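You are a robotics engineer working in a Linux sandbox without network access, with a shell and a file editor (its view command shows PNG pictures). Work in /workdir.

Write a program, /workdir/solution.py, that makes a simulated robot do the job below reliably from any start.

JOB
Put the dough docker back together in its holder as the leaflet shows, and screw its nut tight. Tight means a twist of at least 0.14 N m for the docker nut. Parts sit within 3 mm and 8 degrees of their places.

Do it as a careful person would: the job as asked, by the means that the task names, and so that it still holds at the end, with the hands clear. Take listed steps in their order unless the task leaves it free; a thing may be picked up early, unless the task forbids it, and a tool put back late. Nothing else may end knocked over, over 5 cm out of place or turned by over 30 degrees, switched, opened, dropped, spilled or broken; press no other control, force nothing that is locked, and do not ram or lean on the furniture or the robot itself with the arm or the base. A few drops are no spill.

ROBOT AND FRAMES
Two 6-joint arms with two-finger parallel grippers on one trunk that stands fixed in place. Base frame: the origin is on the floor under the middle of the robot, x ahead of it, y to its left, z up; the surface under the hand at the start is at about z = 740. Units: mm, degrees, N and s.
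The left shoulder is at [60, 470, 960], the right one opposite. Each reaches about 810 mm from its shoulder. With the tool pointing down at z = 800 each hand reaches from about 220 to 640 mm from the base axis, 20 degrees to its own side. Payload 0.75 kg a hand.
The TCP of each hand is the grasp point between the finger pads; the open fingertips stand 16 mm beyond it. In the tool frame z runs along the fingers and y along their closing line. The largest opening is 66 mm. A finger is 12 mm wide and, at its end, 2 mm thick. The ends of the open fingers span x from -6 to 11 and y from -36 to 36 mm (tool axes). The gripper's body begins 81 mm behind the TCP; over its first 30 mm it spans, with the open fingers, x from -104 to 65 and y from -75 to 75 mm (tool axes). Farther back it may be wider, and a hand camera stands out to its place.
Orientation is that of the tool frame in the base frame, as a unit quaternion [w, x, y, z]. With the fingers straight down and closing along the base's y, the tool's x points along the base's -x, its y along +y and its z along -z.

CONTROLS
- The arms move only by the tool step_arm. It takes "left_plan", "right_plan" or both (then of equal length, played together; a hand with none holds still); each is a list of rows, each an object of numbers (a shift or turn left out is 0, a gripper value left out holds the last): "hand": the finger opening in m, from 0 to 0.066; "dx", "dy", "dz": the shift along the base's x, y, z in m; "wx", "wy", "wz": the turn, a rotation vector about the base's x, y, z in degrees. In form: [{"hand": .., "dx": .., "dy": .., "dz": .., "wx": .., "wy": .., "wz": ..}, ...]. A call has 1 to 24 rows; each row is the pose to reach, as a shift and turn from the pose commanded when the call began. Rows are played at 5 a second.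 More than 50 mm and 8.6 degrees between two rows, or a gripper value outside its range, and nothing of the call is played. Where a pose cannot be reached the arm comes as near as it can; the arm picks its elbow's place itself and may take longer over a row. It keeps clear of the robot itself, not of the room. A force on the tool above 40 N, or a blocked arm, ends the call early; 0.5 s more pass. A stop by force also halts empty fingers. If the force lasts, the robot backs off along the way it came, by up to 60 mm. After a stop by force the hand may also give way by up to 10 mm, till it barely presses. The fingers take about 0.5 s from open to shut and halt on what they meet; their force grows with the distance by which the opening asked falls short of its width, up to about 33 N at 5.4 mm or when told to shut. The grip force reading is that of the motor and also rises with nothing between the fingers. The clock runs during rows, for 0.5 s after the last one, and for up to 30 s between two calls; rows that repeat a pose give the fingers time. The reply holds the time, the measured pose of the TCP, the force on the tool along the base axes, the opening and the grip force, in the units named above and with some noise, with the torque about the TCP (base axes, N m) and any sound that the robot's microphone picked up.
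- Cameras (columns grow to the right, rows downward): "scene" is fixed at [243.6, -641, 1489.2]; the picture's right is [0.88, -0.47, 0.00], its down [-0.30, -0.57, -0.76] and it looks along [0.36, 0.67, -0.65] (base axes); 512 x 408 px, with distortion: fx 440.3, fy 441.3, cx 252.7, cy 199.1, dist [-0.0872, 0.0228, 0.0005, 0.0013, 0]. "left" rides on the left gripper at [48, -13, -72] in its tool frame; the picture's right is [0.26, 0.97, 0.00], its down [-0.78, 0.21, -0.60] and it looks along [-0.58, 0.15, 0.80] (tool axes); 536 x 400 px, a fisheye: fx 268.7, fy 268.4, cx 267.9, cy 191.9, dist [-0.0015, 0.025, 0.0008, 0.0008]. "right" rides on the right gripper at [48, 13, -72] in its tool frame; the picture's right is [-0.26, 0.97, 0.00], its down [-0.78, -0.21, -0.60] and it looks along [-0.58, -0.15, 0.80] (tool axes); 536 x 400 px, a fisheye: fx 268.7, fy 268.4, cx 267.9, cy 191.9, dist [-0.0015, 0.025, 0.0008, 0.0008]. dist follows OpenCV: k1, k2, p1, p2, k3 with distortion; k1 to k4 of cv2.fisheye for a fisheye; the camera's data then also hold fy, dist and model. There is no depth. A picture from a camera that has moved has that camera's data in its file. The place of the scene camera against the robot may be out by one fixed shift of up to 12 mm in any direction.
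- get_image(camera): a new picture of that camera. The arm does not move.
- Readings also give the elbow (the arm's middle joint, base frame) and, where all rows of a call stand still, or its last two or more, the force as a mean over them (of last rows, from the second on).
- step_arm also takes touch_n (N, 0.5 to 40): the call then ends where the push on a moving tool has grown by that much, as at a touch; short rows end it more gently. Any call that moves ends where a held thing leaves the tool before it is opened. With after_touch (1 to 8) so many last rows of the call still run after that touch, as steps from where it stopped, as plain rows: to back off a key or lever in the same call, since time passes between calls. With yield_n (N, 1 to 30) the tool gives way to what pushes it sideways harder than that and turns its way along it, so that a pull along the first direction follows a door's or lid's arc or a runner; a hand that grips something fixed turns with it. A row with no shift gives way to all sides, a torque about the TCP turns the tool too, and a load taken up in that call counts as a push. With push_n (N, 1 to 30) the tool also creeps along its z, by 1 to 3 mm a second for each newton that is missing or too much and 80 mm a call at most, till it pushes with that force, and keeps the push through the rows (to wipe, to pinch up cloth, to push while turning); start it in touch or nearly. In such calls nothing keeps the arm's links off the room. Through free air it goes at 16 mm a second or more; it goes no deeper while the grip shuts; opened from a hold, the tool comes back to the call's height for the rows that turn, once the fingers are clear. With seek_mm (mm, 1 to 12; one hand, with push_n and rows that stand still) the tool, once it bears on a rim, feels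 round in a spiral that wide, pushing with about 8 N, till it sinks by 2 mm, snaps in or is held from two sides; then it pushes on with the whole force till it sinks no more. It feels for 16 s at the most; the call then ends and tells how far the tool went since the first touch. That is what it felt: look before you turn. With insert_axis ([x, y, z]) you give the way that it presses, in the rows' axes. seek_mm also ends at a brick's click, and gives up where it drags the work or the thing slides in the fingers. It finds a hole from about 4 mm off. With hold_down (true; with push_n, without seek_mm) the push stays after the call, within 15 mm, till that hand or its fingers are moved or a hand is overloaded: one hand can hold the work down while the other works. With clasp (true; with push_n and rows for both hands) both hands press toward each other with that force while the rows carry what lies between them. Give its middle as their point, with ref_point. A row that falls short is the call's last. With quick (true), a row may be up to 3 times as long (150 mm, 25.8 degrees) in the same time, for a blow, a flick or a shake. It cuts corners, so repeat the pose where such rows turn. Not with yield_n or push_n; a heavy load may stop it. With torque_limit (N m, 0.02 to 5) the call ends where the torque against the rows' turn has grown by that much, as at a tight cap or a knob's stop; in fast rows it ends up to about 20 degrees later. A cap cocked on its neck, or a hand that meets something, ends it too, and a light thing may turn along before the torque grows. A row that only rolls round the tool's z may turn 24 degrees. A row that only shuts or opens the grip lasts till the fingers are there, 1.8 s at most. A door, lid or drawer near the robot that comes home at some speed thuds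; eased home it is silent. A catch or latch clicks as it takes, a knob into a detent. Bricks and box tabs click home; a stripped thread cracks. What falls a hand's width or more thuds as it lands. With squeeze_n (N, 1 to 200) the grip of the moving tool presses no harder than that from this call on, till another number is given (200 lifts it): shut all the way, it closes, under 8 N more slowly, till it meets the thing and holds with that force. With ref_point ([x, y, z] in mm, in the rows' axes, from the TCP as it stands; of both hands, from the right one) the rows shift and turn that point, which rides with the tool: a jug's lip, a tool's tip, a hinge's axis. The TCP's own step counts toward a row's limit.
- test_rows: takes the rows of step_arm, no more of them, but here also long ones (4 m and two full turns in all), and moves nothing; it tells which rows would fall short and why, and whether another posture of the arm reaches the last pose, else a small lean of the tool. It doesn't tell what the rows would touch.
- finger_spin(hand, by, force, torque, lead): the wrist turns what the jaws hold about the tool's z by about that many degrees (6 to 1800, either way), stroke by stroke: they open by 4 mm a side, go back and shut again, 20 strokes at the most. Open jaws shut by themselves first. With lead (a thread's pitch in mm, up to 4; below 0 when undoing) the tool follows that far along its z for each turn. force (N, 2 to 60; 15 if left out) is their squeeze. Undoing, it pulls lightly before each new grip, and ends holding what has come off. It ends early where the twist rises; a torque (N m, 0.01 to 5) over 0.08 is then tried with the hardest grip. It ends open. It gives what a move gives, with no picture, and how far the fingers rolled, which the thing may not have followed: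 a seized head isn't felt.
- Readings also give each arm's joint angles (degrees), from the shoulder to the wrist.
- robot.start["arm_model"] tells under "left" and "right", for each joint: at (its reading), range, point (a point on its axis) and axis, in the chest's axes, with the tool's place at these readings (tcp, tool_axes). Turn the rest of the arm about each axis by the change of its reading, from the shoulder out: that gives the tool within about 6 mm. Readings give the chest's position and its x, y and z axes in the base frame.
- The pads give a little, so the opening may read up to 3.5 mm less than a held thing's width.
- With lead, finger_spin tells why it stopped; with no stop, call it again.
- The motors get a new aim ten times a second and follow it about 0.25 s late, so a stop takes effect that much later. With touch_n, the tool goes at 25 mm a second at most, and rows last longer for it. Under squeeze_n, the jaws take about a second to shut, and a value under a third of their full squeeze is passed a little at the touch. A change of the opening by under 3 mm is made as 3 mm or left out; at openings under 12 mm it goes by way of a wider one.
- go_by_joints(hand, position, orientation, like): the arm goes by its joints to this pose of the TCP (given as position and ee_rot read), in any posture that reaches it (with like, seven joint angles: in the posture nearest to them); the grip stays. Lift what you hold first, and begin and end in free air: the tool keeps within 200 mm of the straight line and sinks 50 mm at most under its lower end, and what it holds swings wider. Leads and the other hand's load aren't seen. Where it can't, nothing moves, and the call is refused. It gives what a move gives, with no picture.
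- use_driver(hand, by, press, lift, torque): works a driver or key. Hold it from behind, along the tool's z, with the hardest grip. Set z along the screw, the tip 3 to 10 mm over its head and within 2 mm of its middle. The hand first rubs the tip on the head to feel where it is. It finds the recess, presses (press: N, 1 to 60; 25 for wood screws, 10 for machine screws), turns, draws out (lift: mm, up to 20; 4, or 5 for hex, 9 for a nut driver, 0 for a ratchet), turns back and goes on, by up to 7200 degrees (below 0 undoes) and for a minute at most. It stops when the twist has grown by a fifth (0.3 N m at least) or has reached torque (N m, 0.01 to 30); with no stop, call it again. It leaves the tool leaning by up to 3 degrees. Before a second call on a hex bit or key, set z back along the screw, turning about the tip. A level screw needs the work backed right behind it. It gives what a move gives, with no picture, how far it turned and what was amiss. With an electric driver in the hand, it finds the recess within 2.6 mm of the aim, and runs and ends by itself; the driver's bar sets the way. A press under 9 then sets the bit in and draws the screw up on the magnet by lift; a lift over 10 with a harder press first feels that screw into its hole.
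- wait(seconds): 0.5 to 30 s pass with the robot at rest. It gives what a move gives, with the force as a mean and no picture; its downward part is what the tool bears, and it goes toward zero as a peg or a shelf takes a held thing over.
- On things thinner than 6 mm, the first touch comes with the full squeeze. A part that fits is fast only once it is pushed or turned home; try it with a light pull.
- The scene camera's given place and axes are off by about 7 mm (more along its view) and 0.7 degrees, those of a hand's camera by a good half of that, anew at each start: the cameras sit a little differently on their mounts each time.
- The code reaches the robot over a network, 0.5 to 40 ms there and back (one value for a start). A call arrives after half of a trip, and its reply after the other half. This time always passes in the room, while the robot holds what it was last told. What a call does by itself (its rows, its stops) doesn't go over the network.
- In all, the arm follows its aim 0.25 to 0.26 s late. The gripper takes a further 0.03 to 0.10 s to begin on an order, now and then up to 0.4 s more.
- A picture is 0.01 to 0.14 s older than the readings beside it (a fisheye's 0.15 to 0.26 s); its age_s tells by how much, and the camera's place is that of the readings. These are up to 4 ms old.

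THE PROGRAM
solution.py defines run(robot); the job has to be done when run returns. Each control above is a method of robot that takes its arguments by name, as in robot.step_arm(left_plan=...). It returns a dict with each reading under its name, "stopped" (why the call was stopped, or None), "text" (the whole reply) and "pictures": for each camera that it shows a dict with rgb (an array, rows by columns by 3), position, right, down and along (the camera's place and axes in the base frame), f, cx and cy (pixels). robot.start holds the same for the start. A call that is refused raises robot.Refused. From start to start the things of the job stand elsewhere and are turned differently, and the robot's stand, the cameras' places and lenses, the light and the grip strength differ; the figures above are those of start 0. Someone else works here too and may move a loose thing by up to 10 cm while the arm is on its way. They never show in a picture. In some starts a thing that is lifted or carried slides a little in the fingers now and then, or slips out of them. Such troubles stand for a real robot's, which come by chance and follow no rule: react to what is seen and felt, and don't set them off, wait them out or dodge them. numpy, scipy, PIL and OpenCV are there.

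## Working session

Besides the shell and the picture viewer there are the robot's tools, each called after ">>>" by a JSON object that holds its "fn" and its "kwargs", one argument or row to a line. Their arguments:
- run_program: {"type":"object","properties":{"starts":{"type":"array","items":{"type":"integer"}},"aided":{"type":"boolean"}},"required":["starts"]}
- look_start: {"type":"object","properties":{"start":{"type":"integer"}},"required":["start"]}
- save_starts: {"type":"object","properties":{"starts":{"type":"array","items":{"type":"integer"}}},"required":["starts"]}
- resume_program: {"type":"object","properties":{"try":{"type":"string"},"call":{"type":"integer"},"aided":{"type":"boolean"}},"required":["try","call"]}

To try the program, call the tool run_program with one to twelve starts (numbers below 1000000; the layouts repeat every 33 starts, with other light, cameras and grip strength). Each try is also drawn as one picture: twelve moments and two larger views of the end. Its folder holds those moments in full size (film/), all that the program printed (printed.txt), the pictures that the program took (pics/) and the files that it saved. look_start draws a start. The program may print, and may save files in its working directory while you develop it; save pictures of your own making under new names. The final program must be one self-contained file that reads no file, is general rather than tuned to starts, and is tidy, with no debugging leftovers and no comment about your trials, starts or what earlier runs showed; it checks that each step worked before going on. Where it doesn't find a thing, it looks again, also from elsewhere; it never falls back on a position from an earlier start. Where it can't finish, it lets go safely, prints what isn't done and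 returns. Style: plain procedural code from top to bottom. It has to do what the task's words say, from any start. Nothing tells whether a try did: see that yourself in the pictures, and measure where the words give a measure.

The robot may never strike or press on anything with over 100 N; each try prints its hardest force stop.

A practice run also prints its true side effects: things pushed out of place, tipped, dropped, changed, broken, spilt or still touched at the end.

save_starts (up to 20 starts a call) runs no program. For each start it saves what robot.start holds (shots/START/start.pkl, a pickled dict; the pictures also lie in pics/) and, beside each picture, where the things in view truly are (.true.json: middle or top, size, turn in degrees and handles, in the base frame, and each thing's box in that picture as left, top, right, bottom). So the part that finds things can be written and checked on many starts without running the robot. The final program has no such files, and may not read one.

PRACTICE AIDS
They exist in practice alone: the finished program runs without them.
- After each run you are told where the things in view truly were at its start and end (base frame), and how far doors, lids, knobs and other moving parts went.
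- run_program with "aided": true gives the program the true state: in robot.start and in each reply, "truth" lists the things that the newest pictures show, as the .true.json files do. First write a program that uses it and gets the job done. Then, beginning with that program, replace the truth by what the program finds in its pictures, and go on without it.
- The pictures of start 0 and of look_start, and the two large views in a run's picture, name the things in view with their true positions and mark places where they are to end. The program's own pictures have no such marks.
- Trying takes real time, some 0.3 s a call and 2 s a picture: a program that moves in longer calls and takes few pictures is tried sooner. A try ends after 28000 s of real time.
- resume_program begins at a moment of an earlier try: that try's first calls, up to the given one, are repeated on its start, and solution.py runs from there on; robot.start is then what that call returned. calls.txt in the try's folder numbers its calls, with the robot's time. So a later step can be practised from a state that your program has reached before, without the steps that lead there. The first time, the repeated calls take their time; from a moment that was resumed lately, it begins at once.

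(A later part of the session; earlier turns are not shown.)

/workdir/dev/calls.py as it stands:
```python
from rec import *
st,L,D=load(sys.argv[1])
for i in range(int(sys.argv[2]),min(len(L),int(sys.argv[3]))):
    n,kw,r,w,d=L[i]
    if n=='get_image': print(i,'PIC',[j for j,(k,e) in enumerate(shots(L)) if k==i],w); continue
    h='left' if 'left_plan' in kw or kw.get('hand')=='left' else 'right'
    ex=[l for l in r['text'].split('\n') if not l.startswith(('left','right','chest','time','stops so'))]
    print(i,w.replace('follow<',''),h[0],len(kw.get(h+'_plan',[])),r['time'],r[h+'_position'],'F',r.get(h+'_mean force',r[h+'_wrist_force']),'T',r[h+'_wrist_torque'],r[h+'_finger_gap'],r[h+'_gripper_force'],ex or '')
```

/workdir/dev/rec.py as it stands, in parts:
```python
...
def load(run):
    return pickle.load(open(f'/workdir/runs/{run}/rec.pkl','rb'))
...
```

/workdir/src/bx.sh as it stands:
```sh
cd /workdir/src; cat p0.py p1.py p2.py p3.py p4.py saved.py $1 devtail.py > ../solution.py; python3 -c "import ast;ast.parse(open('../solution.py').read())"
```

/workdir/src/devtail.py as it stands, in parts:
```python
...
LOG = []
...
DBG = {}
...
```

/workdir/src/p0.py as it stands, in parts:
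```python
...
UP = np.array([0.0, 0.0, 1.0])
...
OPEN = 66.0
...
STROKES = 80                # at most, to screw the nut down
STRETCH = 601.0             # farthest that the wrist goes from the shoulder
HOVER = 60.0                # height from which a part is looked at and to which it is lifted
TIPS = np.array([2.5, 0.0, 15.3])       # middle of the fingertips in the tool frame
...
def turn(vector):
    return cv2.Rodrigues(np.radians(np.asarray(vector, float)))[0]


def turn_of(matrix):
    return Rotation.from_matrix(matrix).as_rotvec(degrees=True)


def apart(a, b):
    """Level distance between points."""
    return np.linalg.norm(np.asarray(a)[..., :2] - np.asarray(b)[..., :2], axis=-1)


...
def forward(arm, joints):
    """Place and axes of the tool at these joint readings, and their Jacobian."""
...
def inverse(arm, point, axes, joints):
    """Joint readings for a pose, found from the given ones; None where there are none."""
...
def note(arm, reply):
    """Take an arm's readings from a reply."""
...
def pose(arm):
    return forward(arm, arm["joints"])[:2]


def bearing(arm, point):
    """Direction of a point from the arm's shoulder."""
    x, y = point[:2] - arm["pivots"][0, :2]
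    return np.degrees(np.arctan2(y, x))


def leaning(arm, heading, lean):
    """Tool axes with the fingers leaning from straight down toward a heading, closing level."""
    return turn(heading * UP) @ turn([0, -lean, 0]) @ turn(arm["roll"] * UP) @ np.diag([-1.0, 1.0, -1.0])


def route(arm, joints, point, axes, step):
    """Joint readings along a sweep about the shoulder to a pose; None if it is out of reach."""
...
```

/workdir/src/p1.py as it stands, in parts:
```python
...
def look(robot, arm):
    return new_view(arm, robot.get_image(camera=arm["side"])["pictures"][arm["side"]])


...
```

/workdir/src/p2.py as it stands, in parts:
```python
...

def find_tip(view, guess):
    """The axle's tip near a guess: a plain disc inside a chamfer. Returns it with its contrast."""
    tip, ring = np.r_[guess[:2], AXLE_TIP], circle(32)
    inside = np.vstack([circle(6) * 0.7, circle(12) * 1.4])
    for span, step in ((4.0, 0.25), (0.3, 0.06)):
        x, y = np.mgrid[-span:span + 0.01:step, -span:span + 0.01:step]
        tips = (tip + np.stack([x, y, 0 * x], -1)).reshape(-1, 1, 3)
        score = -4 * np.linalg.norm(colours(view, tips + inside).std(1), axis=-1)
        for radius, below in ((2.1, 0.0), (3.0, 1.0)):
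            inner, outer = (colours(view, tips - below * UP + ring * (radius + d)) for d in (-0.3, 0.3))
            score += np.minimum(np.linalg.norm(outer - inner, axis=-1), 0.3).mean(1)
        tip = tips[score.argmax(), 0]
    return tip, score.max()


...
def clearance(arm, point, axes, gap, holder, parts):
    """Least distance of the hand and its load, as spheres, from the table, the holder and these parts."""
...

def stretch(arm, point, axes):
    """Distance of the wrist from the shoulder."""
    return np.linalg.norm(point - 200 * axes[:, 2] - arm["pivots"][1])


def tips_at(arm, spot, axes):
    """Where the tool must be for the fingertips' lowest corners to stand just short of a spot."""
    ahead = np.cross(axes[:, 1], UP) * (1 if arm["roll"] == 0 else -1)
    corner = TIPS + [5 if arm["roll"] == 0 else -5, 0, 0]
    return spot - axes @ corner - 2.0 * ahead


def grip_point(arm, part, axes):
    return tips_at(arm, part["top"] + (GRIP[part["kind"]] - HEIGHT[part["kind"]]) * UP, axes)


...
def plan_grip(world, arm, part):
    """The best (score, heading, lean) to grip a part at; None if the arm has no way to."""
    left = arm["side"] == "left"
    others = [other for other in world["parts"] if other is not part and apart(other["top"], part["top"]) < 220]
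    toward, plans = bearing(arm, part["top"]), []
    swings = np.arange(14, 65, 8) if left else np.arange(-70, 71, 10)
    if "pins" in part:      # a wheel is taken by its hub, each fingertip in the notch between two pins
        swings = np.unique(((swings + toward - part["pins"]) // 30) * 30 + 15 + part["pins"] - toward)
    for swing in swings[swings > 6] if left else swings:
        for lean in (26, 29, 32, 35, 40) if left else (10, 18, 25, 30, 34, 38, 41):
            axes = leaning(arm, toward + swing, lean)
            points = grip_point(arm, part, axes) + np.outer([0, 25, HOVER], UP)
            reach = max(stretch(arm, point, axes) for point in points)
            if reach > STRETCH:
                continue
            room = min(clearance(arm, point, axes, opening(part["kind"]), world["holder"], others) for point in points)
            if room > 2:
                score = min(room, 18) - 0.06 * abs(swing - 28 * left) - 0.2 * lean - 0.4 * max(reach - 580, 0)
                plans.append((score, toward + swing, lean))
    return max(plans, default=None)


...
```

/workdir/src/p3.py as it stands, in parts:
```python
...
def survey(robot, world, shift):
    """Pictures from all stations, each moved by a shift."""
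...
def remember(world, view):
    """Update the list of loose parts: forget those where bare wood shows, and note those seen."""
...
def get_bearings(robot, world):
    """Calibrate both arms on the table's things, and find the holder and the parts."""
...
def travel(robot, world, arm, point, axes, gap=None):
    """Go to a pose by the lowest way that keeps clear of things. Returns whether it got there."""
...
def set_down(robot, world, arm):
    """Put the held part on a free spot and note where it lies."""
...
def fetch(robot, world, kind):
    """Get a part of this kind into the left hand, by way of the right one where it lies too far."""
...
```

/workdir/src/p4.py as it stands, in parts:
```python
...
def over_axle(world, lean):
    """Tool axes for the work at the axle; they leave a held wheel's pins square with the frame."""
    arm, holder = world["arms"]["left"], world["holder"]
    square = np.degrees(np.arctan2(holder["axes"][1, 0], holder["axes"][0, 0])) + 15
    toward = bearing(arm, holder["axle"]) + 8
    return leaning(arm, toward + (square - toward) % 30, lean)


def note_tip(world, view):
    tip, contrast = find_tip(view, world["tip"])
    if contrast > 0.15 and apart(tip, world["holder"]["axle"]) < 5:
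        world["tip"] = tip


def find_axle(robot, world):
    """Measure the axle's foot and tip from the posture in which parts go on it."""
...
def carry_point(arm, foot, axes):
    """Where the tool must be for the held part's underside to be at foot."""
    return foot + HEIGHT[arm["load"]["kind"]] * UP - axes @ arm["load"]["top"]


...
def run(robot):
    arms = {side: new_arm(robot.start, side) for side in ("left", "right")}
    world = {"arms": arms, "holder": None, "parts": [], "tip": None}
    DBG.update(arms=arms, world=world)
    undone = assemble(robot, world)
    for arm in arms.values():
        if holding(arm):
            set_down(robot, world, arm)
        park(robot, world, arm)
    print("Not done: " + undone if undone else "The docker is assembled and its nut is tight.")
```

View /workdir/pics/a.png

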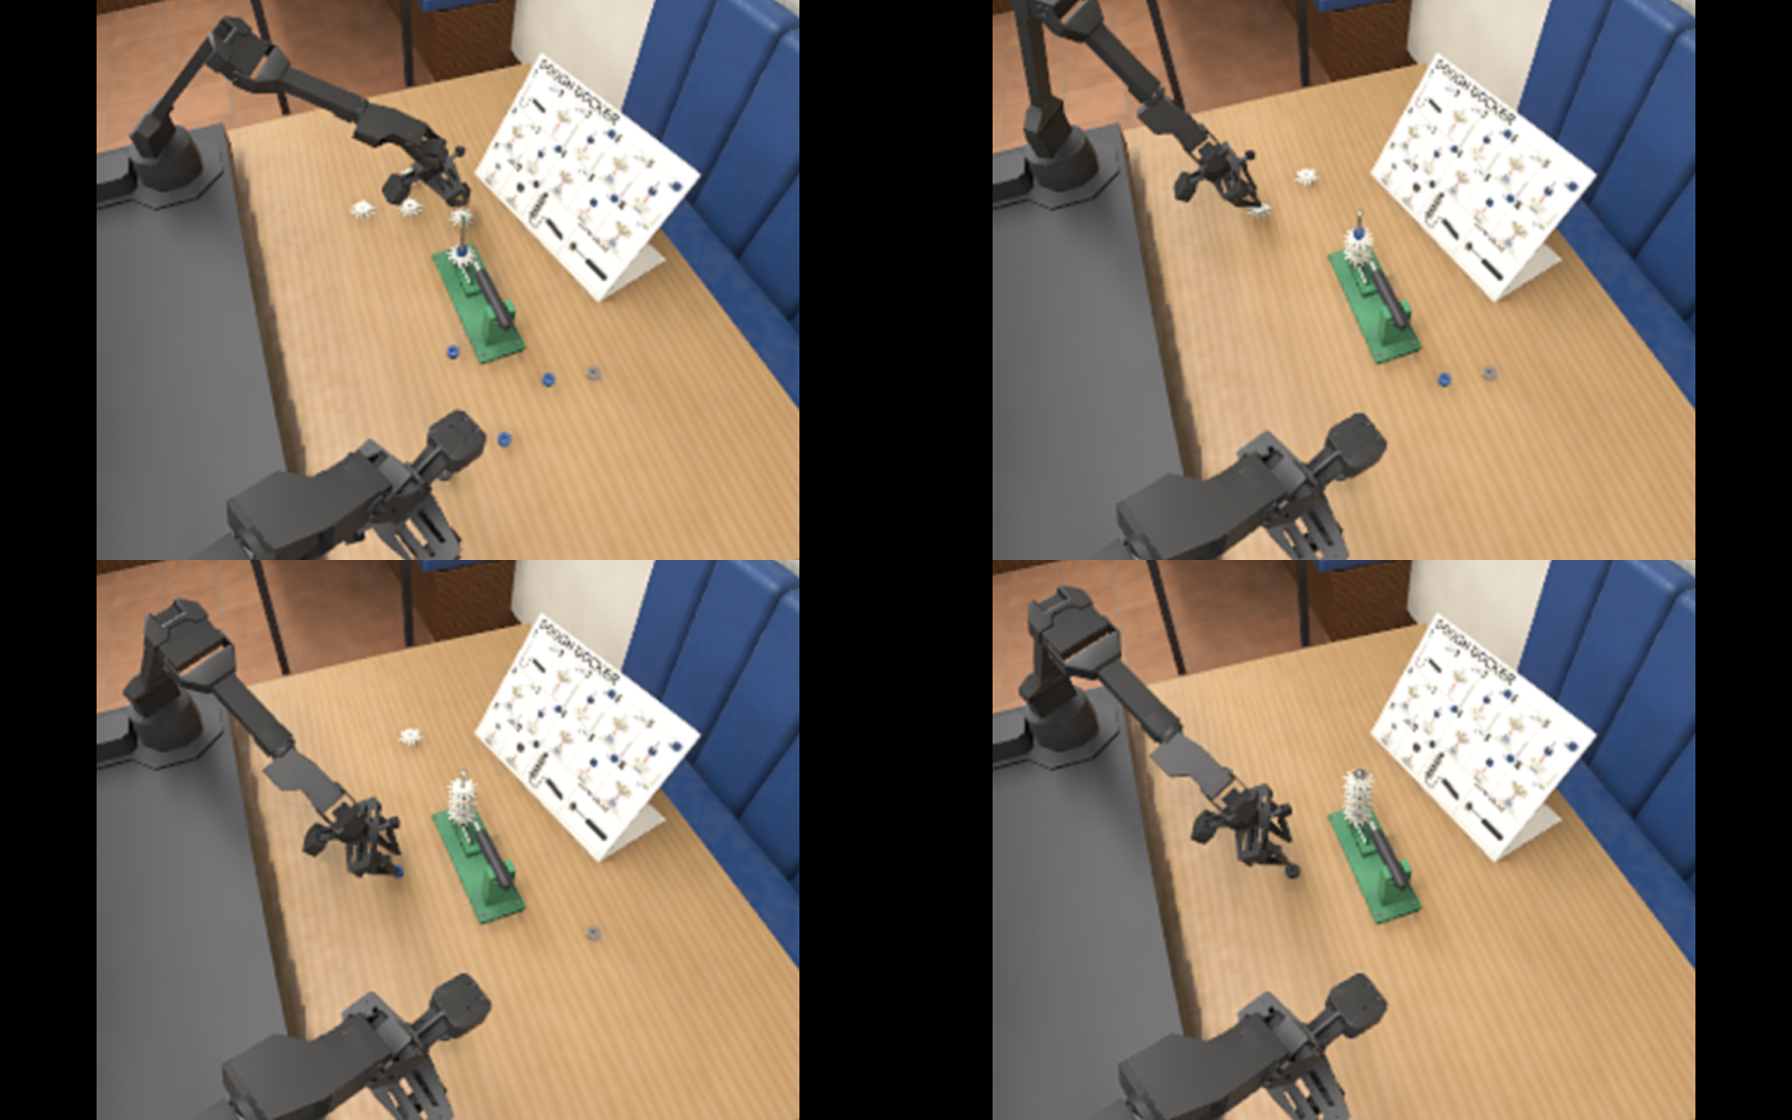

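```bash
cd /workdir/dev; cat > an27.py <<'E'
from rec import *
from scipy.optimize import differential_evolution
st,L,D=load('021_start0'); w=D['world']; arm=dict(w['arms']['right'],offset=np.zeros(6),load=None)
holder={'middle':np.array([570,0,740.]),'axes':np.array([[0,-1,0],[1,0,0],[0,0,1.]]),'axle':np.array([570,80,740.])}
def best(xy,roll,maxtilt,maxoff,gap):
    a=dict(arm,roll=roll); top=np.r_[xy,752]; toward=S.bearing(a,top)
    def f(p):
        sw,lean,tilt,off=p
        axes=S.leaning(a,toward+sw,lean); h=toward+sw
        ahead=np.array([np.cos(np.radians(h)),np.sin(np.radians(h)),0])
        pt=S.tips_at(a,np.r_[xy,742],axes); 
        R=S.turn(ahead*tilt); c=np.r_[xy,742]; pt=c+R@(pt-c); axes=R@axes
        pt=pt+np.cross(ahead,S.UP)*off
        pt[2]+=max(0,abs(np.sin(np.radians(tilt)))*min(gap/2,34))*0
        return -(min(S.clearance(a,pt+dz*S.UP,axes,gap,holder,[]) for dz in (0,10))-3*max(0,S.stretch(a,pt,axes)-602))
    r=differential_evolution(f,[(-40,80),(25,60),(-maxtilt,maxtilt+1e-6),(-maxoff,maxoff+1e-6)],seed=1,maxiter=25,popsize=8,polish=False,tol=0.02)
    return -r.fun,r.x
for xy in ((673,-109),(664,-97),(645,-117),(650,-90),(690,-100),(680,-80),(660,-70),(640,-60)):
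    print(xy)
    for name,mt,mo,gap in (('plain',0,0,42),('off',0,18,66),('off+tilt',10,18,66),('drag',45,0,10),('drag1',20,33,66)):
        print('   ',name,' | '.join('%.0f %s'%best(np.array(xy,float),roll,mt,mo,gap) for roll in (0,180)))
E
time python3 an27.py
```

```text
(673, -109)
    plain 13 [39.2 48.2  0.   0. ] | 10 [38.1 45.2  0.   0. ]
    off 14 [32.7 47.5  0.  17.6] | 11 [31.6 44.8  0.  17.3]
    off+tilt 15 [26.5 47.8  8.  17.5] | 12 [22.6 44.3 10.  17.6]
    drag 25 [-7.8 31.  35.4  0. ] | 20 [ 50.4  40.8 -13.1   0. ]
    drag1 28 [-5.4 31.7 19.8 32.8] | 25 [ 6.3 37.7 19.5 31.1]
(664, -97)
    plain 8 [41.3 50.5  0.   0. ] | 6 [40.1 47.1  0.   0. ]
    off 8 [35.8 50.8  0.  17.1] | 5 [34.1 47.2  0.  17.7]
    off+tilt 8 [36.6 50.6 -1.2 17.1] | 7 [38.1 46.4 -5.1 17.2]
    drag 18 [-8.7 30.3 39.2  0. ] | 14 [ 51.   43.  -12.2   0. ]
    drag1 19 [15.2 46.1 19.3 32. ] | 9 [34.2 45.6 -7.7 32.5]
(645, -117)
    plain 1 [40.  33.1  0.   0. ] | 1 [39.  31.1  0.   0. ]
    off 2 [33.5 34.5  0.  18. ] | 2 [32.8 32.6  0.  18. ]
    off+tilt 8 [27.4 38.1  9.7 18. ] | 8 [26.4 36.1 10.  17.8]
    drag 18 [-5.4 25.  40.   0. ] | 17 [-1.8 26.  39.7  0. ]
    drag1 22 [17.3 38.7 19.9 32.9] | 21 [14.2 34.6 19.9 32.2]
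(650, -90)
    plain -1 [42.8 46.7  0.   0. ] | -1 [42.7 45.2  0.   0. ]
    off 1 [38.3 49.7  0.  18. ] | 1 [37.9 47.7  0.  17.9]
    off+tilt 5 [34.5 53.7  8.2 17.7] | 2 [34.2 48.5  5.5 17.6]
    drag 10 [48.8 48.7 -5.2  0. ] | 9 [48.9 45.4 -6.1  0. ]
    drag1 12 [20.7 49.6 19.4 32.3] | 6 [36.8 46.8 -5.  32.4]
(690, -100)
    plain 5 [33.  52.7  0.   0. ] | 1 [31.  48.8  0.   0. ]
    off 10 [24.9 49.9  0.  17.7] | 7 [22.3 46.4  0.  17.7]
    off+tilt 13 [-10.2  36.7   9.9  17.9] | 11 [-13.7  35.1   9.2  17.7]
    drag 22 [-14.1  33.6  35.7   0. ] | 23 [ 56.5  36.6 -26.4   0. ]
    drag1 30 [-4.5 38.5 19.9 32.5] | 28 [-17.9  30.6  19.6  31.8]
(680, -80)
    plain -2 [34.6 57.   0.   0. ] | -7 [32.2 51.9  0.   0. ]
    off 0 [27.4 55.3  0.  17.3] | -1 [24.9 49.8  0.  18. ]
    off+tilt 3 [21.3 54.2  9.8 17.8] | 1 [31.8 48.6 -9.8 17.9]
    drag 11 [ 51.2  44.4 -22.5   0. ] | 15 [ 57.6  36.8 -27.9   0. ]
    drag1 17 [ 6.5 47.1 20.  32.5] | 5 [ 35.5  46.2 -19.8  28.4]
(660, -70)
    plain -3 [39.6 57.2  0.   0. ] | -8 [33.5 52.1  0.   0. ]
    off -3 [36.  57.4  0.  11.8] | -8 [31.7 52.1  0.  17.6]
    off+tilt 0 [38.1 54.6 -6.8 16.4] | -1 [36.5 49.2 -9.4 17.8]
    drag 7 [ 52.1  47.7 -17.5   0. ] | 7 [ 57.2  42.1 -22.3   0. ]
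    drag1 2 [34.1 53.2 -9.  31.3] | 1 [ 35.2  48.5 -11.3  29.1]
(640, -60)
    plain -15 [44.4 59.6  0.   0. ] | -15 [43.4 54.7  0.   0. ]
    off -13 [37.6 55.4  0.  18. ] | -14 [ 23.9  54.3   0.  -11.9]
    off+tilt -13 [ 22.6  55.1   9.6 -16.4] | -13 [ 22.2  53.7   9.4 -15.6]
    drag -0 [47.2 55.  -5.5  0. ] | -1 [ 52.4  49.2 -12.4   0. ]
    drag1 -3 [35.  56.9 -2.  33. ] | -4 [36.1 49.7 -7.4 32.5]
real	0m16.587s
user	0m16.645s
sys	0m0.096s
```

```bash
cd /workdir/dev; python3 calls.py 021_start9 332 340 | cut -c1-250; cat > an28.py <<'E'
from rec import *
st,L,D=load('021_start9'); w=D['world']
print([(p['kind'],p['top'],p.get('misses')) for p in w['parts']])
e=L[334]; arm=e[4]['arm']; part=[p for p in w['parts'] if p['kind']=='nut'][0]
print(arm['joints'],S.pose(arm)[0])
pl=S.plan_grip(w,arm,part); print(pl, S.bearing(arm,part['top']))
axes=S.leaning(arm,*pl[1:])
for h in (60,24,0):
    p=S.grip_point(arm,part,axes)+h*S.UP
    print(h,p,S.stretch(arm,p,axes),S.inverse(arm,p,axes,arm['joints']), S.route(arm,arm['joints'],p,axes,22) is not None)
print(arm['range'].T)
E
python3 an28.py
```

```text
332 PIC [80] look<look<inspect<assemble
333 travel<pick<fetch<assemble l 18 545.7 [360.2, -184.2, 818.3] F [-2.0, 3.3, 0.1] T [-0.06, -0.04, 0.0] 47.9 0.1 
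334 PIC [81] look<look<pick<fetch<assemble
335 move<fetch<assemble l 3 547.2 [359.4, -181.8, 820.6] F [2.0, -4.9, -1.2] T [-0.03, 0.0, 0.0] 66.0 0.0 
336 PIC [82] look<look<fetch<assemble
337 travel<pick<fetch<assemble l 3 548.5 [366.4, -186.1, 832.5] F [0.6, -3.1, 0.2] T [0.04, 0.04, 0.02] 47.9 0.1 
338 PIC [83] look<look<pick<fetch<assemble
339 move<fetch<assemble l 3 550.0 [365.7, -184.7, 828.5] F [0.85, -2.6, -0.24] T [-0.04, -0.02, -0.03] 66.0 0.2 
[('nut', array([ 373.9, -182.1,  758. ]), 8)]
[  67.9   64.5   38.8  -15.5   36.2 -153.5] [ 363.6 -172.4  807.7]
(np.float64(4.141222396252132), np.float64(-50.300500397111506), 40) -64.3005003971115
60 [ 367.6 -174.5  814.8] 590.3289264216779 [  67.8   64.8   37.1  -16.    37.  -153.3] True
24 [ 367.6 -174.5  778.8] 590.9301355160136 [  67.8   68.6   36.6  -17.3   34.  -151.7] False
0 [ 367.6 -174.5  754.8] 592.5469440093697 [  67.8   71.6   35.2  -18.    32.4 -150.8] False
[[-175. -104.    2. -175. -105. -175.]
 [ 175.   70.  178.  175.  126.  175.]]
```

```bash
cd /workdir/dev; cat > an29.py <<'E'
from rec import *
from scipy.optimize import differential_evolution
st,L,D=load('021_start0'); w=D['world']; arm=dict(w['arms']['right'],offset=np.zeros(6),load=None)
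holder={'middle':np.array([570,0,740.]),'axes':np.array([[0,-1,0],[1,0,0],[0,0,1.]]),'axle':np.array([570,80,740.])}
def over(a,pt,axes,qmax=69):
    wr=pt-200*axes[:,2]-a['pivots'][1]; r=np.hypot(*wr[:2]); an=np.radians(qmax+11.3)
    return np.hypot(r-306*np.sin(an),wr[2]-306*np.cos(an))-300
def best(xy,roll,maxtilt,maxoff,gap,z=742):
    a=dict(arm,roll=roll); top=np.r_[xy,752]; toward=S.bearing(a,top)
    def f(p):
        sw,lean,tilt,off=p
        axes=S.leaning(a,toward+sw,lean); h=toward+sw
        ahead=np.array([np.cos(np.radians(h)),np.sin(np.radians(h)),0])
        pt=S.tips_at(a,np.r_[xy,z],axes); 
        R=S.turn(ahead*tilt); c=np.r_[xy,z]; pt=c+R@(pt-c); axes=R@axes
        pt=pt+np.cross(ahead,S.UP)*off
        return -(min(S.clearance(a,pt+dz*S.UP,axes,gap,holder,[]) for dz in (0,10))-3*max(0,over(a,pt,axes)))
    r=differential_evolution(f,[(-60,80),(20,65),(-maxtilt,maxtilt+1e-6),(-maxoff,maxoff+1e-6)],seed=1,maxiter=40,popsize=10,polish=False,tol=0.01)
    return -r.fun,r.x
if __name__=='__main__':
  a=w['arms']['left']; ax=S.leaning(a,-50.3,40); print(over(a,np.array([367.6,-174.5,754.8]),ax,71.6))
  for xy in ((714,-196),(686,-126),(673,-109),(664,-97),(645,-117),(650,-90),(690,-100),(680,-80)):
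    print(xy)
    for name,mt,mo,gap in (('plain',0,0,42),('off',0,18,66),('off+tilt',10,18,66),('drag',55,0,10),('drag1',20,33,66)):
        print('   ',name,' | '.join('%.0f %s'%best(np.array(xy,float),roll,mt,mo,gap) for roll in (0,180)))
E
time python3 an29.py
```

```text
0.39276187426963816
(714, -196)
    plain 32 [-1.3 35.7  0.   0. ] | 37 [ 0.2 34.4  0.   0. ]
    off 33 [  6.1  35.3   0.  -15.3] | 39 [-10.7  33.9   0.   17.7]
    off+tilt 40 [-24.4  31.8  10.   17.8] | 45 [-24.1  30.6   9.9  17.5]
    drag 46 [-45.4  25.5  25.3   0. ] | 48 [-31.9  27.3  22.1   0. ]
    drag1 54 [-47.2  20.   18.2  32.8] | 61 [-38.6  22.1  16.2  32.9]
(686, -126)
    plain 10 [26.6 49.9  0.   0. ] | 7 [25.3 46.6  0.   0. ]
    off 13 [19.4 47.9  0.  17.9] | 11 [17.9 45.   0.  18. ]
    off+tilt 17 [10.8 46.4 10.  17.9] | 14 [-1.2 37.3 10.  18. ]
    drag 28 [-15.2  34.7  32.    0. ] | 28 [-21.3  30.   32.7   0. ]
    drag1 39 [-20.   29.7  20.   32.9] | 37 [-24.3  26.5  20.   33. ]
(673, -109)
    plain 4 [29.5 53.2  0.   0. ] | 1 [28.5 49.   0.   0. ]
    off 5 [23.7 52.7  0.  17.9] | 1 [30.1 48.9  0.  -4.6]
    off+tilt 6 [26.5 51.6 -4.5 17.7] | 5 [32.5 47.2 -6.6  3.3]
    drag 18 [-15.7  34.1  37.9   0. ] | 19 [-24.1  27.2  38.6   0. ]
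    drag1 22 [-10.2  33.9  20.   33. ] | 20 [-27.9  24.1  20.   32.2]
(664, -97)
    plain 0 [30.5 55.4  0.   0. ] | -4 [29.9 50.7  0.   0. ]
    off 1 [25.1 55.3  0.  17.9] | -4 [24.2 50.6  0.  17.8]
    off+tilt 2 [28.2 53.5 -5.  17.6] | 2 [30.8 48.3 -8.9 16.2]
    drag 11 [-18.8  32.3  42.2   0. ] | 13 [-27.3  24.7  42.7   0. ]
    drag1 4 [24.5 52.4 -7.1 32.9] | 4 [ 26.   47.7 -10.6  32.9]
(645, -117)
    plain 1 [35.8 36.5  0.   0. ] | 0 [35.  34.6  0.   0. ]
    off 1 [29.3 37.5  0.  18. ] | 1 [28.4 35.5  0.  18. ]
    off+tilt 8 [23.  41.3  9.9 18. ] | 7 [22.2 39.4 10.  17.8]
    drag 17 [-21.4  20.1  39.9   0. ] | 12 [ 5.4 39.1 37.2  0. ]
    drag1 20 [11.2 39.8 19.8 32.9] | 20 [10.7 38.3 20.  32.8]
(650, -90)
    plain -5 [34.3 57.8  0.   0. ] | -6 [34.3 51.7  0.   0. ]
    off -5 [28.8 58.3  0.  18. ] | -6 [28.5 51.5  0.  18. ]
    off+tilt -4 [23.  57.9  9.8 18. ] | -5 [25.4 51.2  4.3 18. ]
    drag 6 [ 43.9  48.6 -11.3   0. ] | 7 [-29.6  20.   44.5   0. ]
    drag1 3 [27.4 53.4 -4.7 32.8] | 3 [-28.9  20.   19.7  32.9]
(690, -100)
    plain -3 [18.1 57.7  0.   0. ] | -7 [16.3 52.   0.   0. ]
    off 0 [12.5 55.7  0.  18. ] | -4 [10.2 50.8  0.  18. ]
    off+tilt 0 [23.6 54.1 -8.8  0.8] | 3 [-15.1  41.4  10.   17.8]
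    drag 8 [-14.9  43.6  32.2   0. ] | 11 [-20.5  38.9  32.    0. ]
    drag1 22 [-21.3  36.2  19.9  32.9] | 20 [-22.2  34.5  20.   32.9]
(680, -80)
    plain -18 [ 6.  53.9  0.   0. ] | -18 [ 6.7 51.1  0.   0. ]
    off -16 [-4.  46.8  0.  17.6] | -17 [-3.3 45.9  0.  16.2]
    off+tilt -8 [-10.4  44.6  10.   17.9] | -10 [-10.9  43.1  10.   17.9]
    drag -3 [ 36.   51.4 -25.5   0. ] | 3 [ 42.1  46.2 -31.2   0. ]
    drag1 10 [-19.1  38.1  20.   33. ] | 8 [-21.3  35.8  19.9  33. ]
real	0m29.005s
user	0m29.036s
sys	0m0.107s
```

```bash
cd /workdir/src; python3 - <<'E'
import re
p=open('p0.py').read()
p=p.replace('''STRETCH = 601.0             # farthest that the wrist goes from the shoulder
''','''LOW_ELBOW = (300.7, 56.8)   # out and up from the shoulder, with that joint near its limit
FOREARM = 300.0
''')
open('p0.py','w').write(p)
p=open('p2.py').read()
p=p.replace('''def stretch(arm, point, axes):
    """Distance of the wrist from the shoulder."""
    return np.linalg.norm(point - 200 * axes[:, 2] - arm["pivots"][1])
''','''def spare_reach(arm, point, axes):
    """How much farther out the wrist could go from a low pose."""
    wrist = point - 200 * axes[:, 2] - arm["pivots"][1]
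    return FOREARM - np.hypot(np.hypot(*wrist[:2]) - LOW_ELBOW[0], wrist[2] - LOW_ELBOW[1])
''')
p=p.replace('''            reach = max(stretch(arm, point, axes) for point in points)
            if reach > STRETCH:
                continue
''','''            spare = spare_reach(arm, points[0], axes)
            if spare < 3:
                continue
''')
p=p.replace("0.4 * max(reach - 580, 0)","0.4 * max(15 - spare, 0)")
p=p.replace('''def find_tip(view, guess):''','''def find_tip(view, guess, span):''').replace("for span, step in ((4.0, 0.25), (0.3, 0.06)):","for span, step in ((span, 0.25), (0.3, 0.06)):")
open('p2.py','w').write(p)
p=open('p4.py').read()
p=p.replace('''    tip, contrast = find_tip(view, world["tip"])
    if contrast > 0.15 and apart(tip, world["holder"]["axle"]) < 5:
        world["tip"] = tip
''','''    """Follow the axle's tip, as the frame has some play in the holder."""
    tip, contrast = find_tip(view, world["tip"], 3.5 if world["contrast"] else 9.0)
    if contrast > max(0.15, 0.7 * world["contrast"]):
        world["tip"], world["contrast"] = tip, max(contrast, world["contrast"])
''').replace('"tip": None}','"tip": None, "contrast": 0.0}')
open('p4.py','w').write(p)
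E
cat > xdrop.py <<'E'
# dev: statistics of where dropped parts land
_follow0 = follow
RNG = np.random.default_rng()
def follow(robot, arm, path, gap=None, **kw):
    if DBG.get('dropnow') and arm['load']:
        DBG['dropnow'] = False
        k = int(RNG.integers(max(1, len(path) // 4), len(path) + 1))
        aim = arm['joints'] + arm['play']; o, oa, _ = forward(dict(arm, offset=0), aim); rows = []
        path = list(path)[:min(k + 2, 22)] ; path += [path[-1]] * 2
        for n, q in enumerate(path):
            p, a, _ = forward(dict(arm, offset=0), q)
            rows.append(dict(zip(("dx", "dy", "dz", "wx", "wy", "wz"), np.r_[(p - o) / 1000, turn_of(a @ oa.T)].tolist())))
            if n >= k - 1: rows[-1]['hand'] = 0.05
        r = robot.step_arm(left_plan=rows); note(arm, r); arm['play'] = np.zeros(6)
        DBG.setdefault('drops', []).append([arm['load']['kind'], forward(arm, path[min(k, len(path) - 1)])[0], len(LOG)]); arm['load'] = None
        return r
    return _follow0(robot, arm, path, gap=gap, **kw)
def assemble(robot, world):
    if not get_bearings(robot, world) or not find_axle(robot, world): return 'x'
    arm = world['arms']['left']; t0 = LOG[-1][2]['time']
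    for kind in ['wheel', 'spacer', 'wheel', 'spacer', 'collar', 'nut'] * 6:
        if LOG[-1][2]['time'] > 620: break
        if not any(p['kind'] == kind and any(plan_grip(world, a, p) for a in world['arms'].values()) for p in world['parts']): continue
        if not fetch(robot, world, kind): continue
        before = robot.get_image(camera='scene')['truth']
        axes = over_axle(world, arm['load']['lean'])
        DBG['dropnow'] = True
        travel(robot, world, arm, carry_point(arm, world['tip'] + 30 * UP, axes), axes)
        DBG['dropnow'] = False
        robot.wait(seconds=2)
        if arm['load']: set_down(robot, world, arm); continue
        travel(robot, world, arm, [400, 120, 990], leaning(arm, -25, 30), gap=OPEN); remember(world, look(robot, arm))
        DBG['drops'][-1] += [before, robot.get_image(camera='scene')['truth'], LOG[-2][2]['truth']]
    DBG['final'] = len(LOG)
    survey(robot, world, (0, 0, 0))
E
sh bx.sh xdrop.py; cd ../dev; python3 - <<'E'
from rec import *
for s in (1,2,9):
    st,L,D=load(f'021_start{s}'); w=D['world']
    for p in w['parts']: print(s,p['kind'],p['top'],[S.plan_grip(w,a,p) for a in w['arms'].values()])
E
```

```text
1 collar [ 665.6 -148.5  749. ] [None, (np.float64(0.4641760360556306), np.float64(47.971480255515004), 38)]
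1 spacer [ 678.9 -104.8  752. ] [None, None]
1 nut [ 607.4 -291.1  758. ] [None, (np.float64(16.0), np.float64(18.10994298347481), 10)]
1 wheel [591.8 410.1 754. ] [(np.float64(12.68), np.float64(23.580994504192795), 26), None]
2 nut [ 458.6 -279.9  758. ] [None, (np.float64(16.0), np.float64(25.52240777994136), 10)]
2 collar [ 684.1 -121.3  749. ] [None, None]
9 nut [ 373.9 -182.1  758. ] [None, (np.float64(16.0), np.float64(42.532912159817855), 10)]
```

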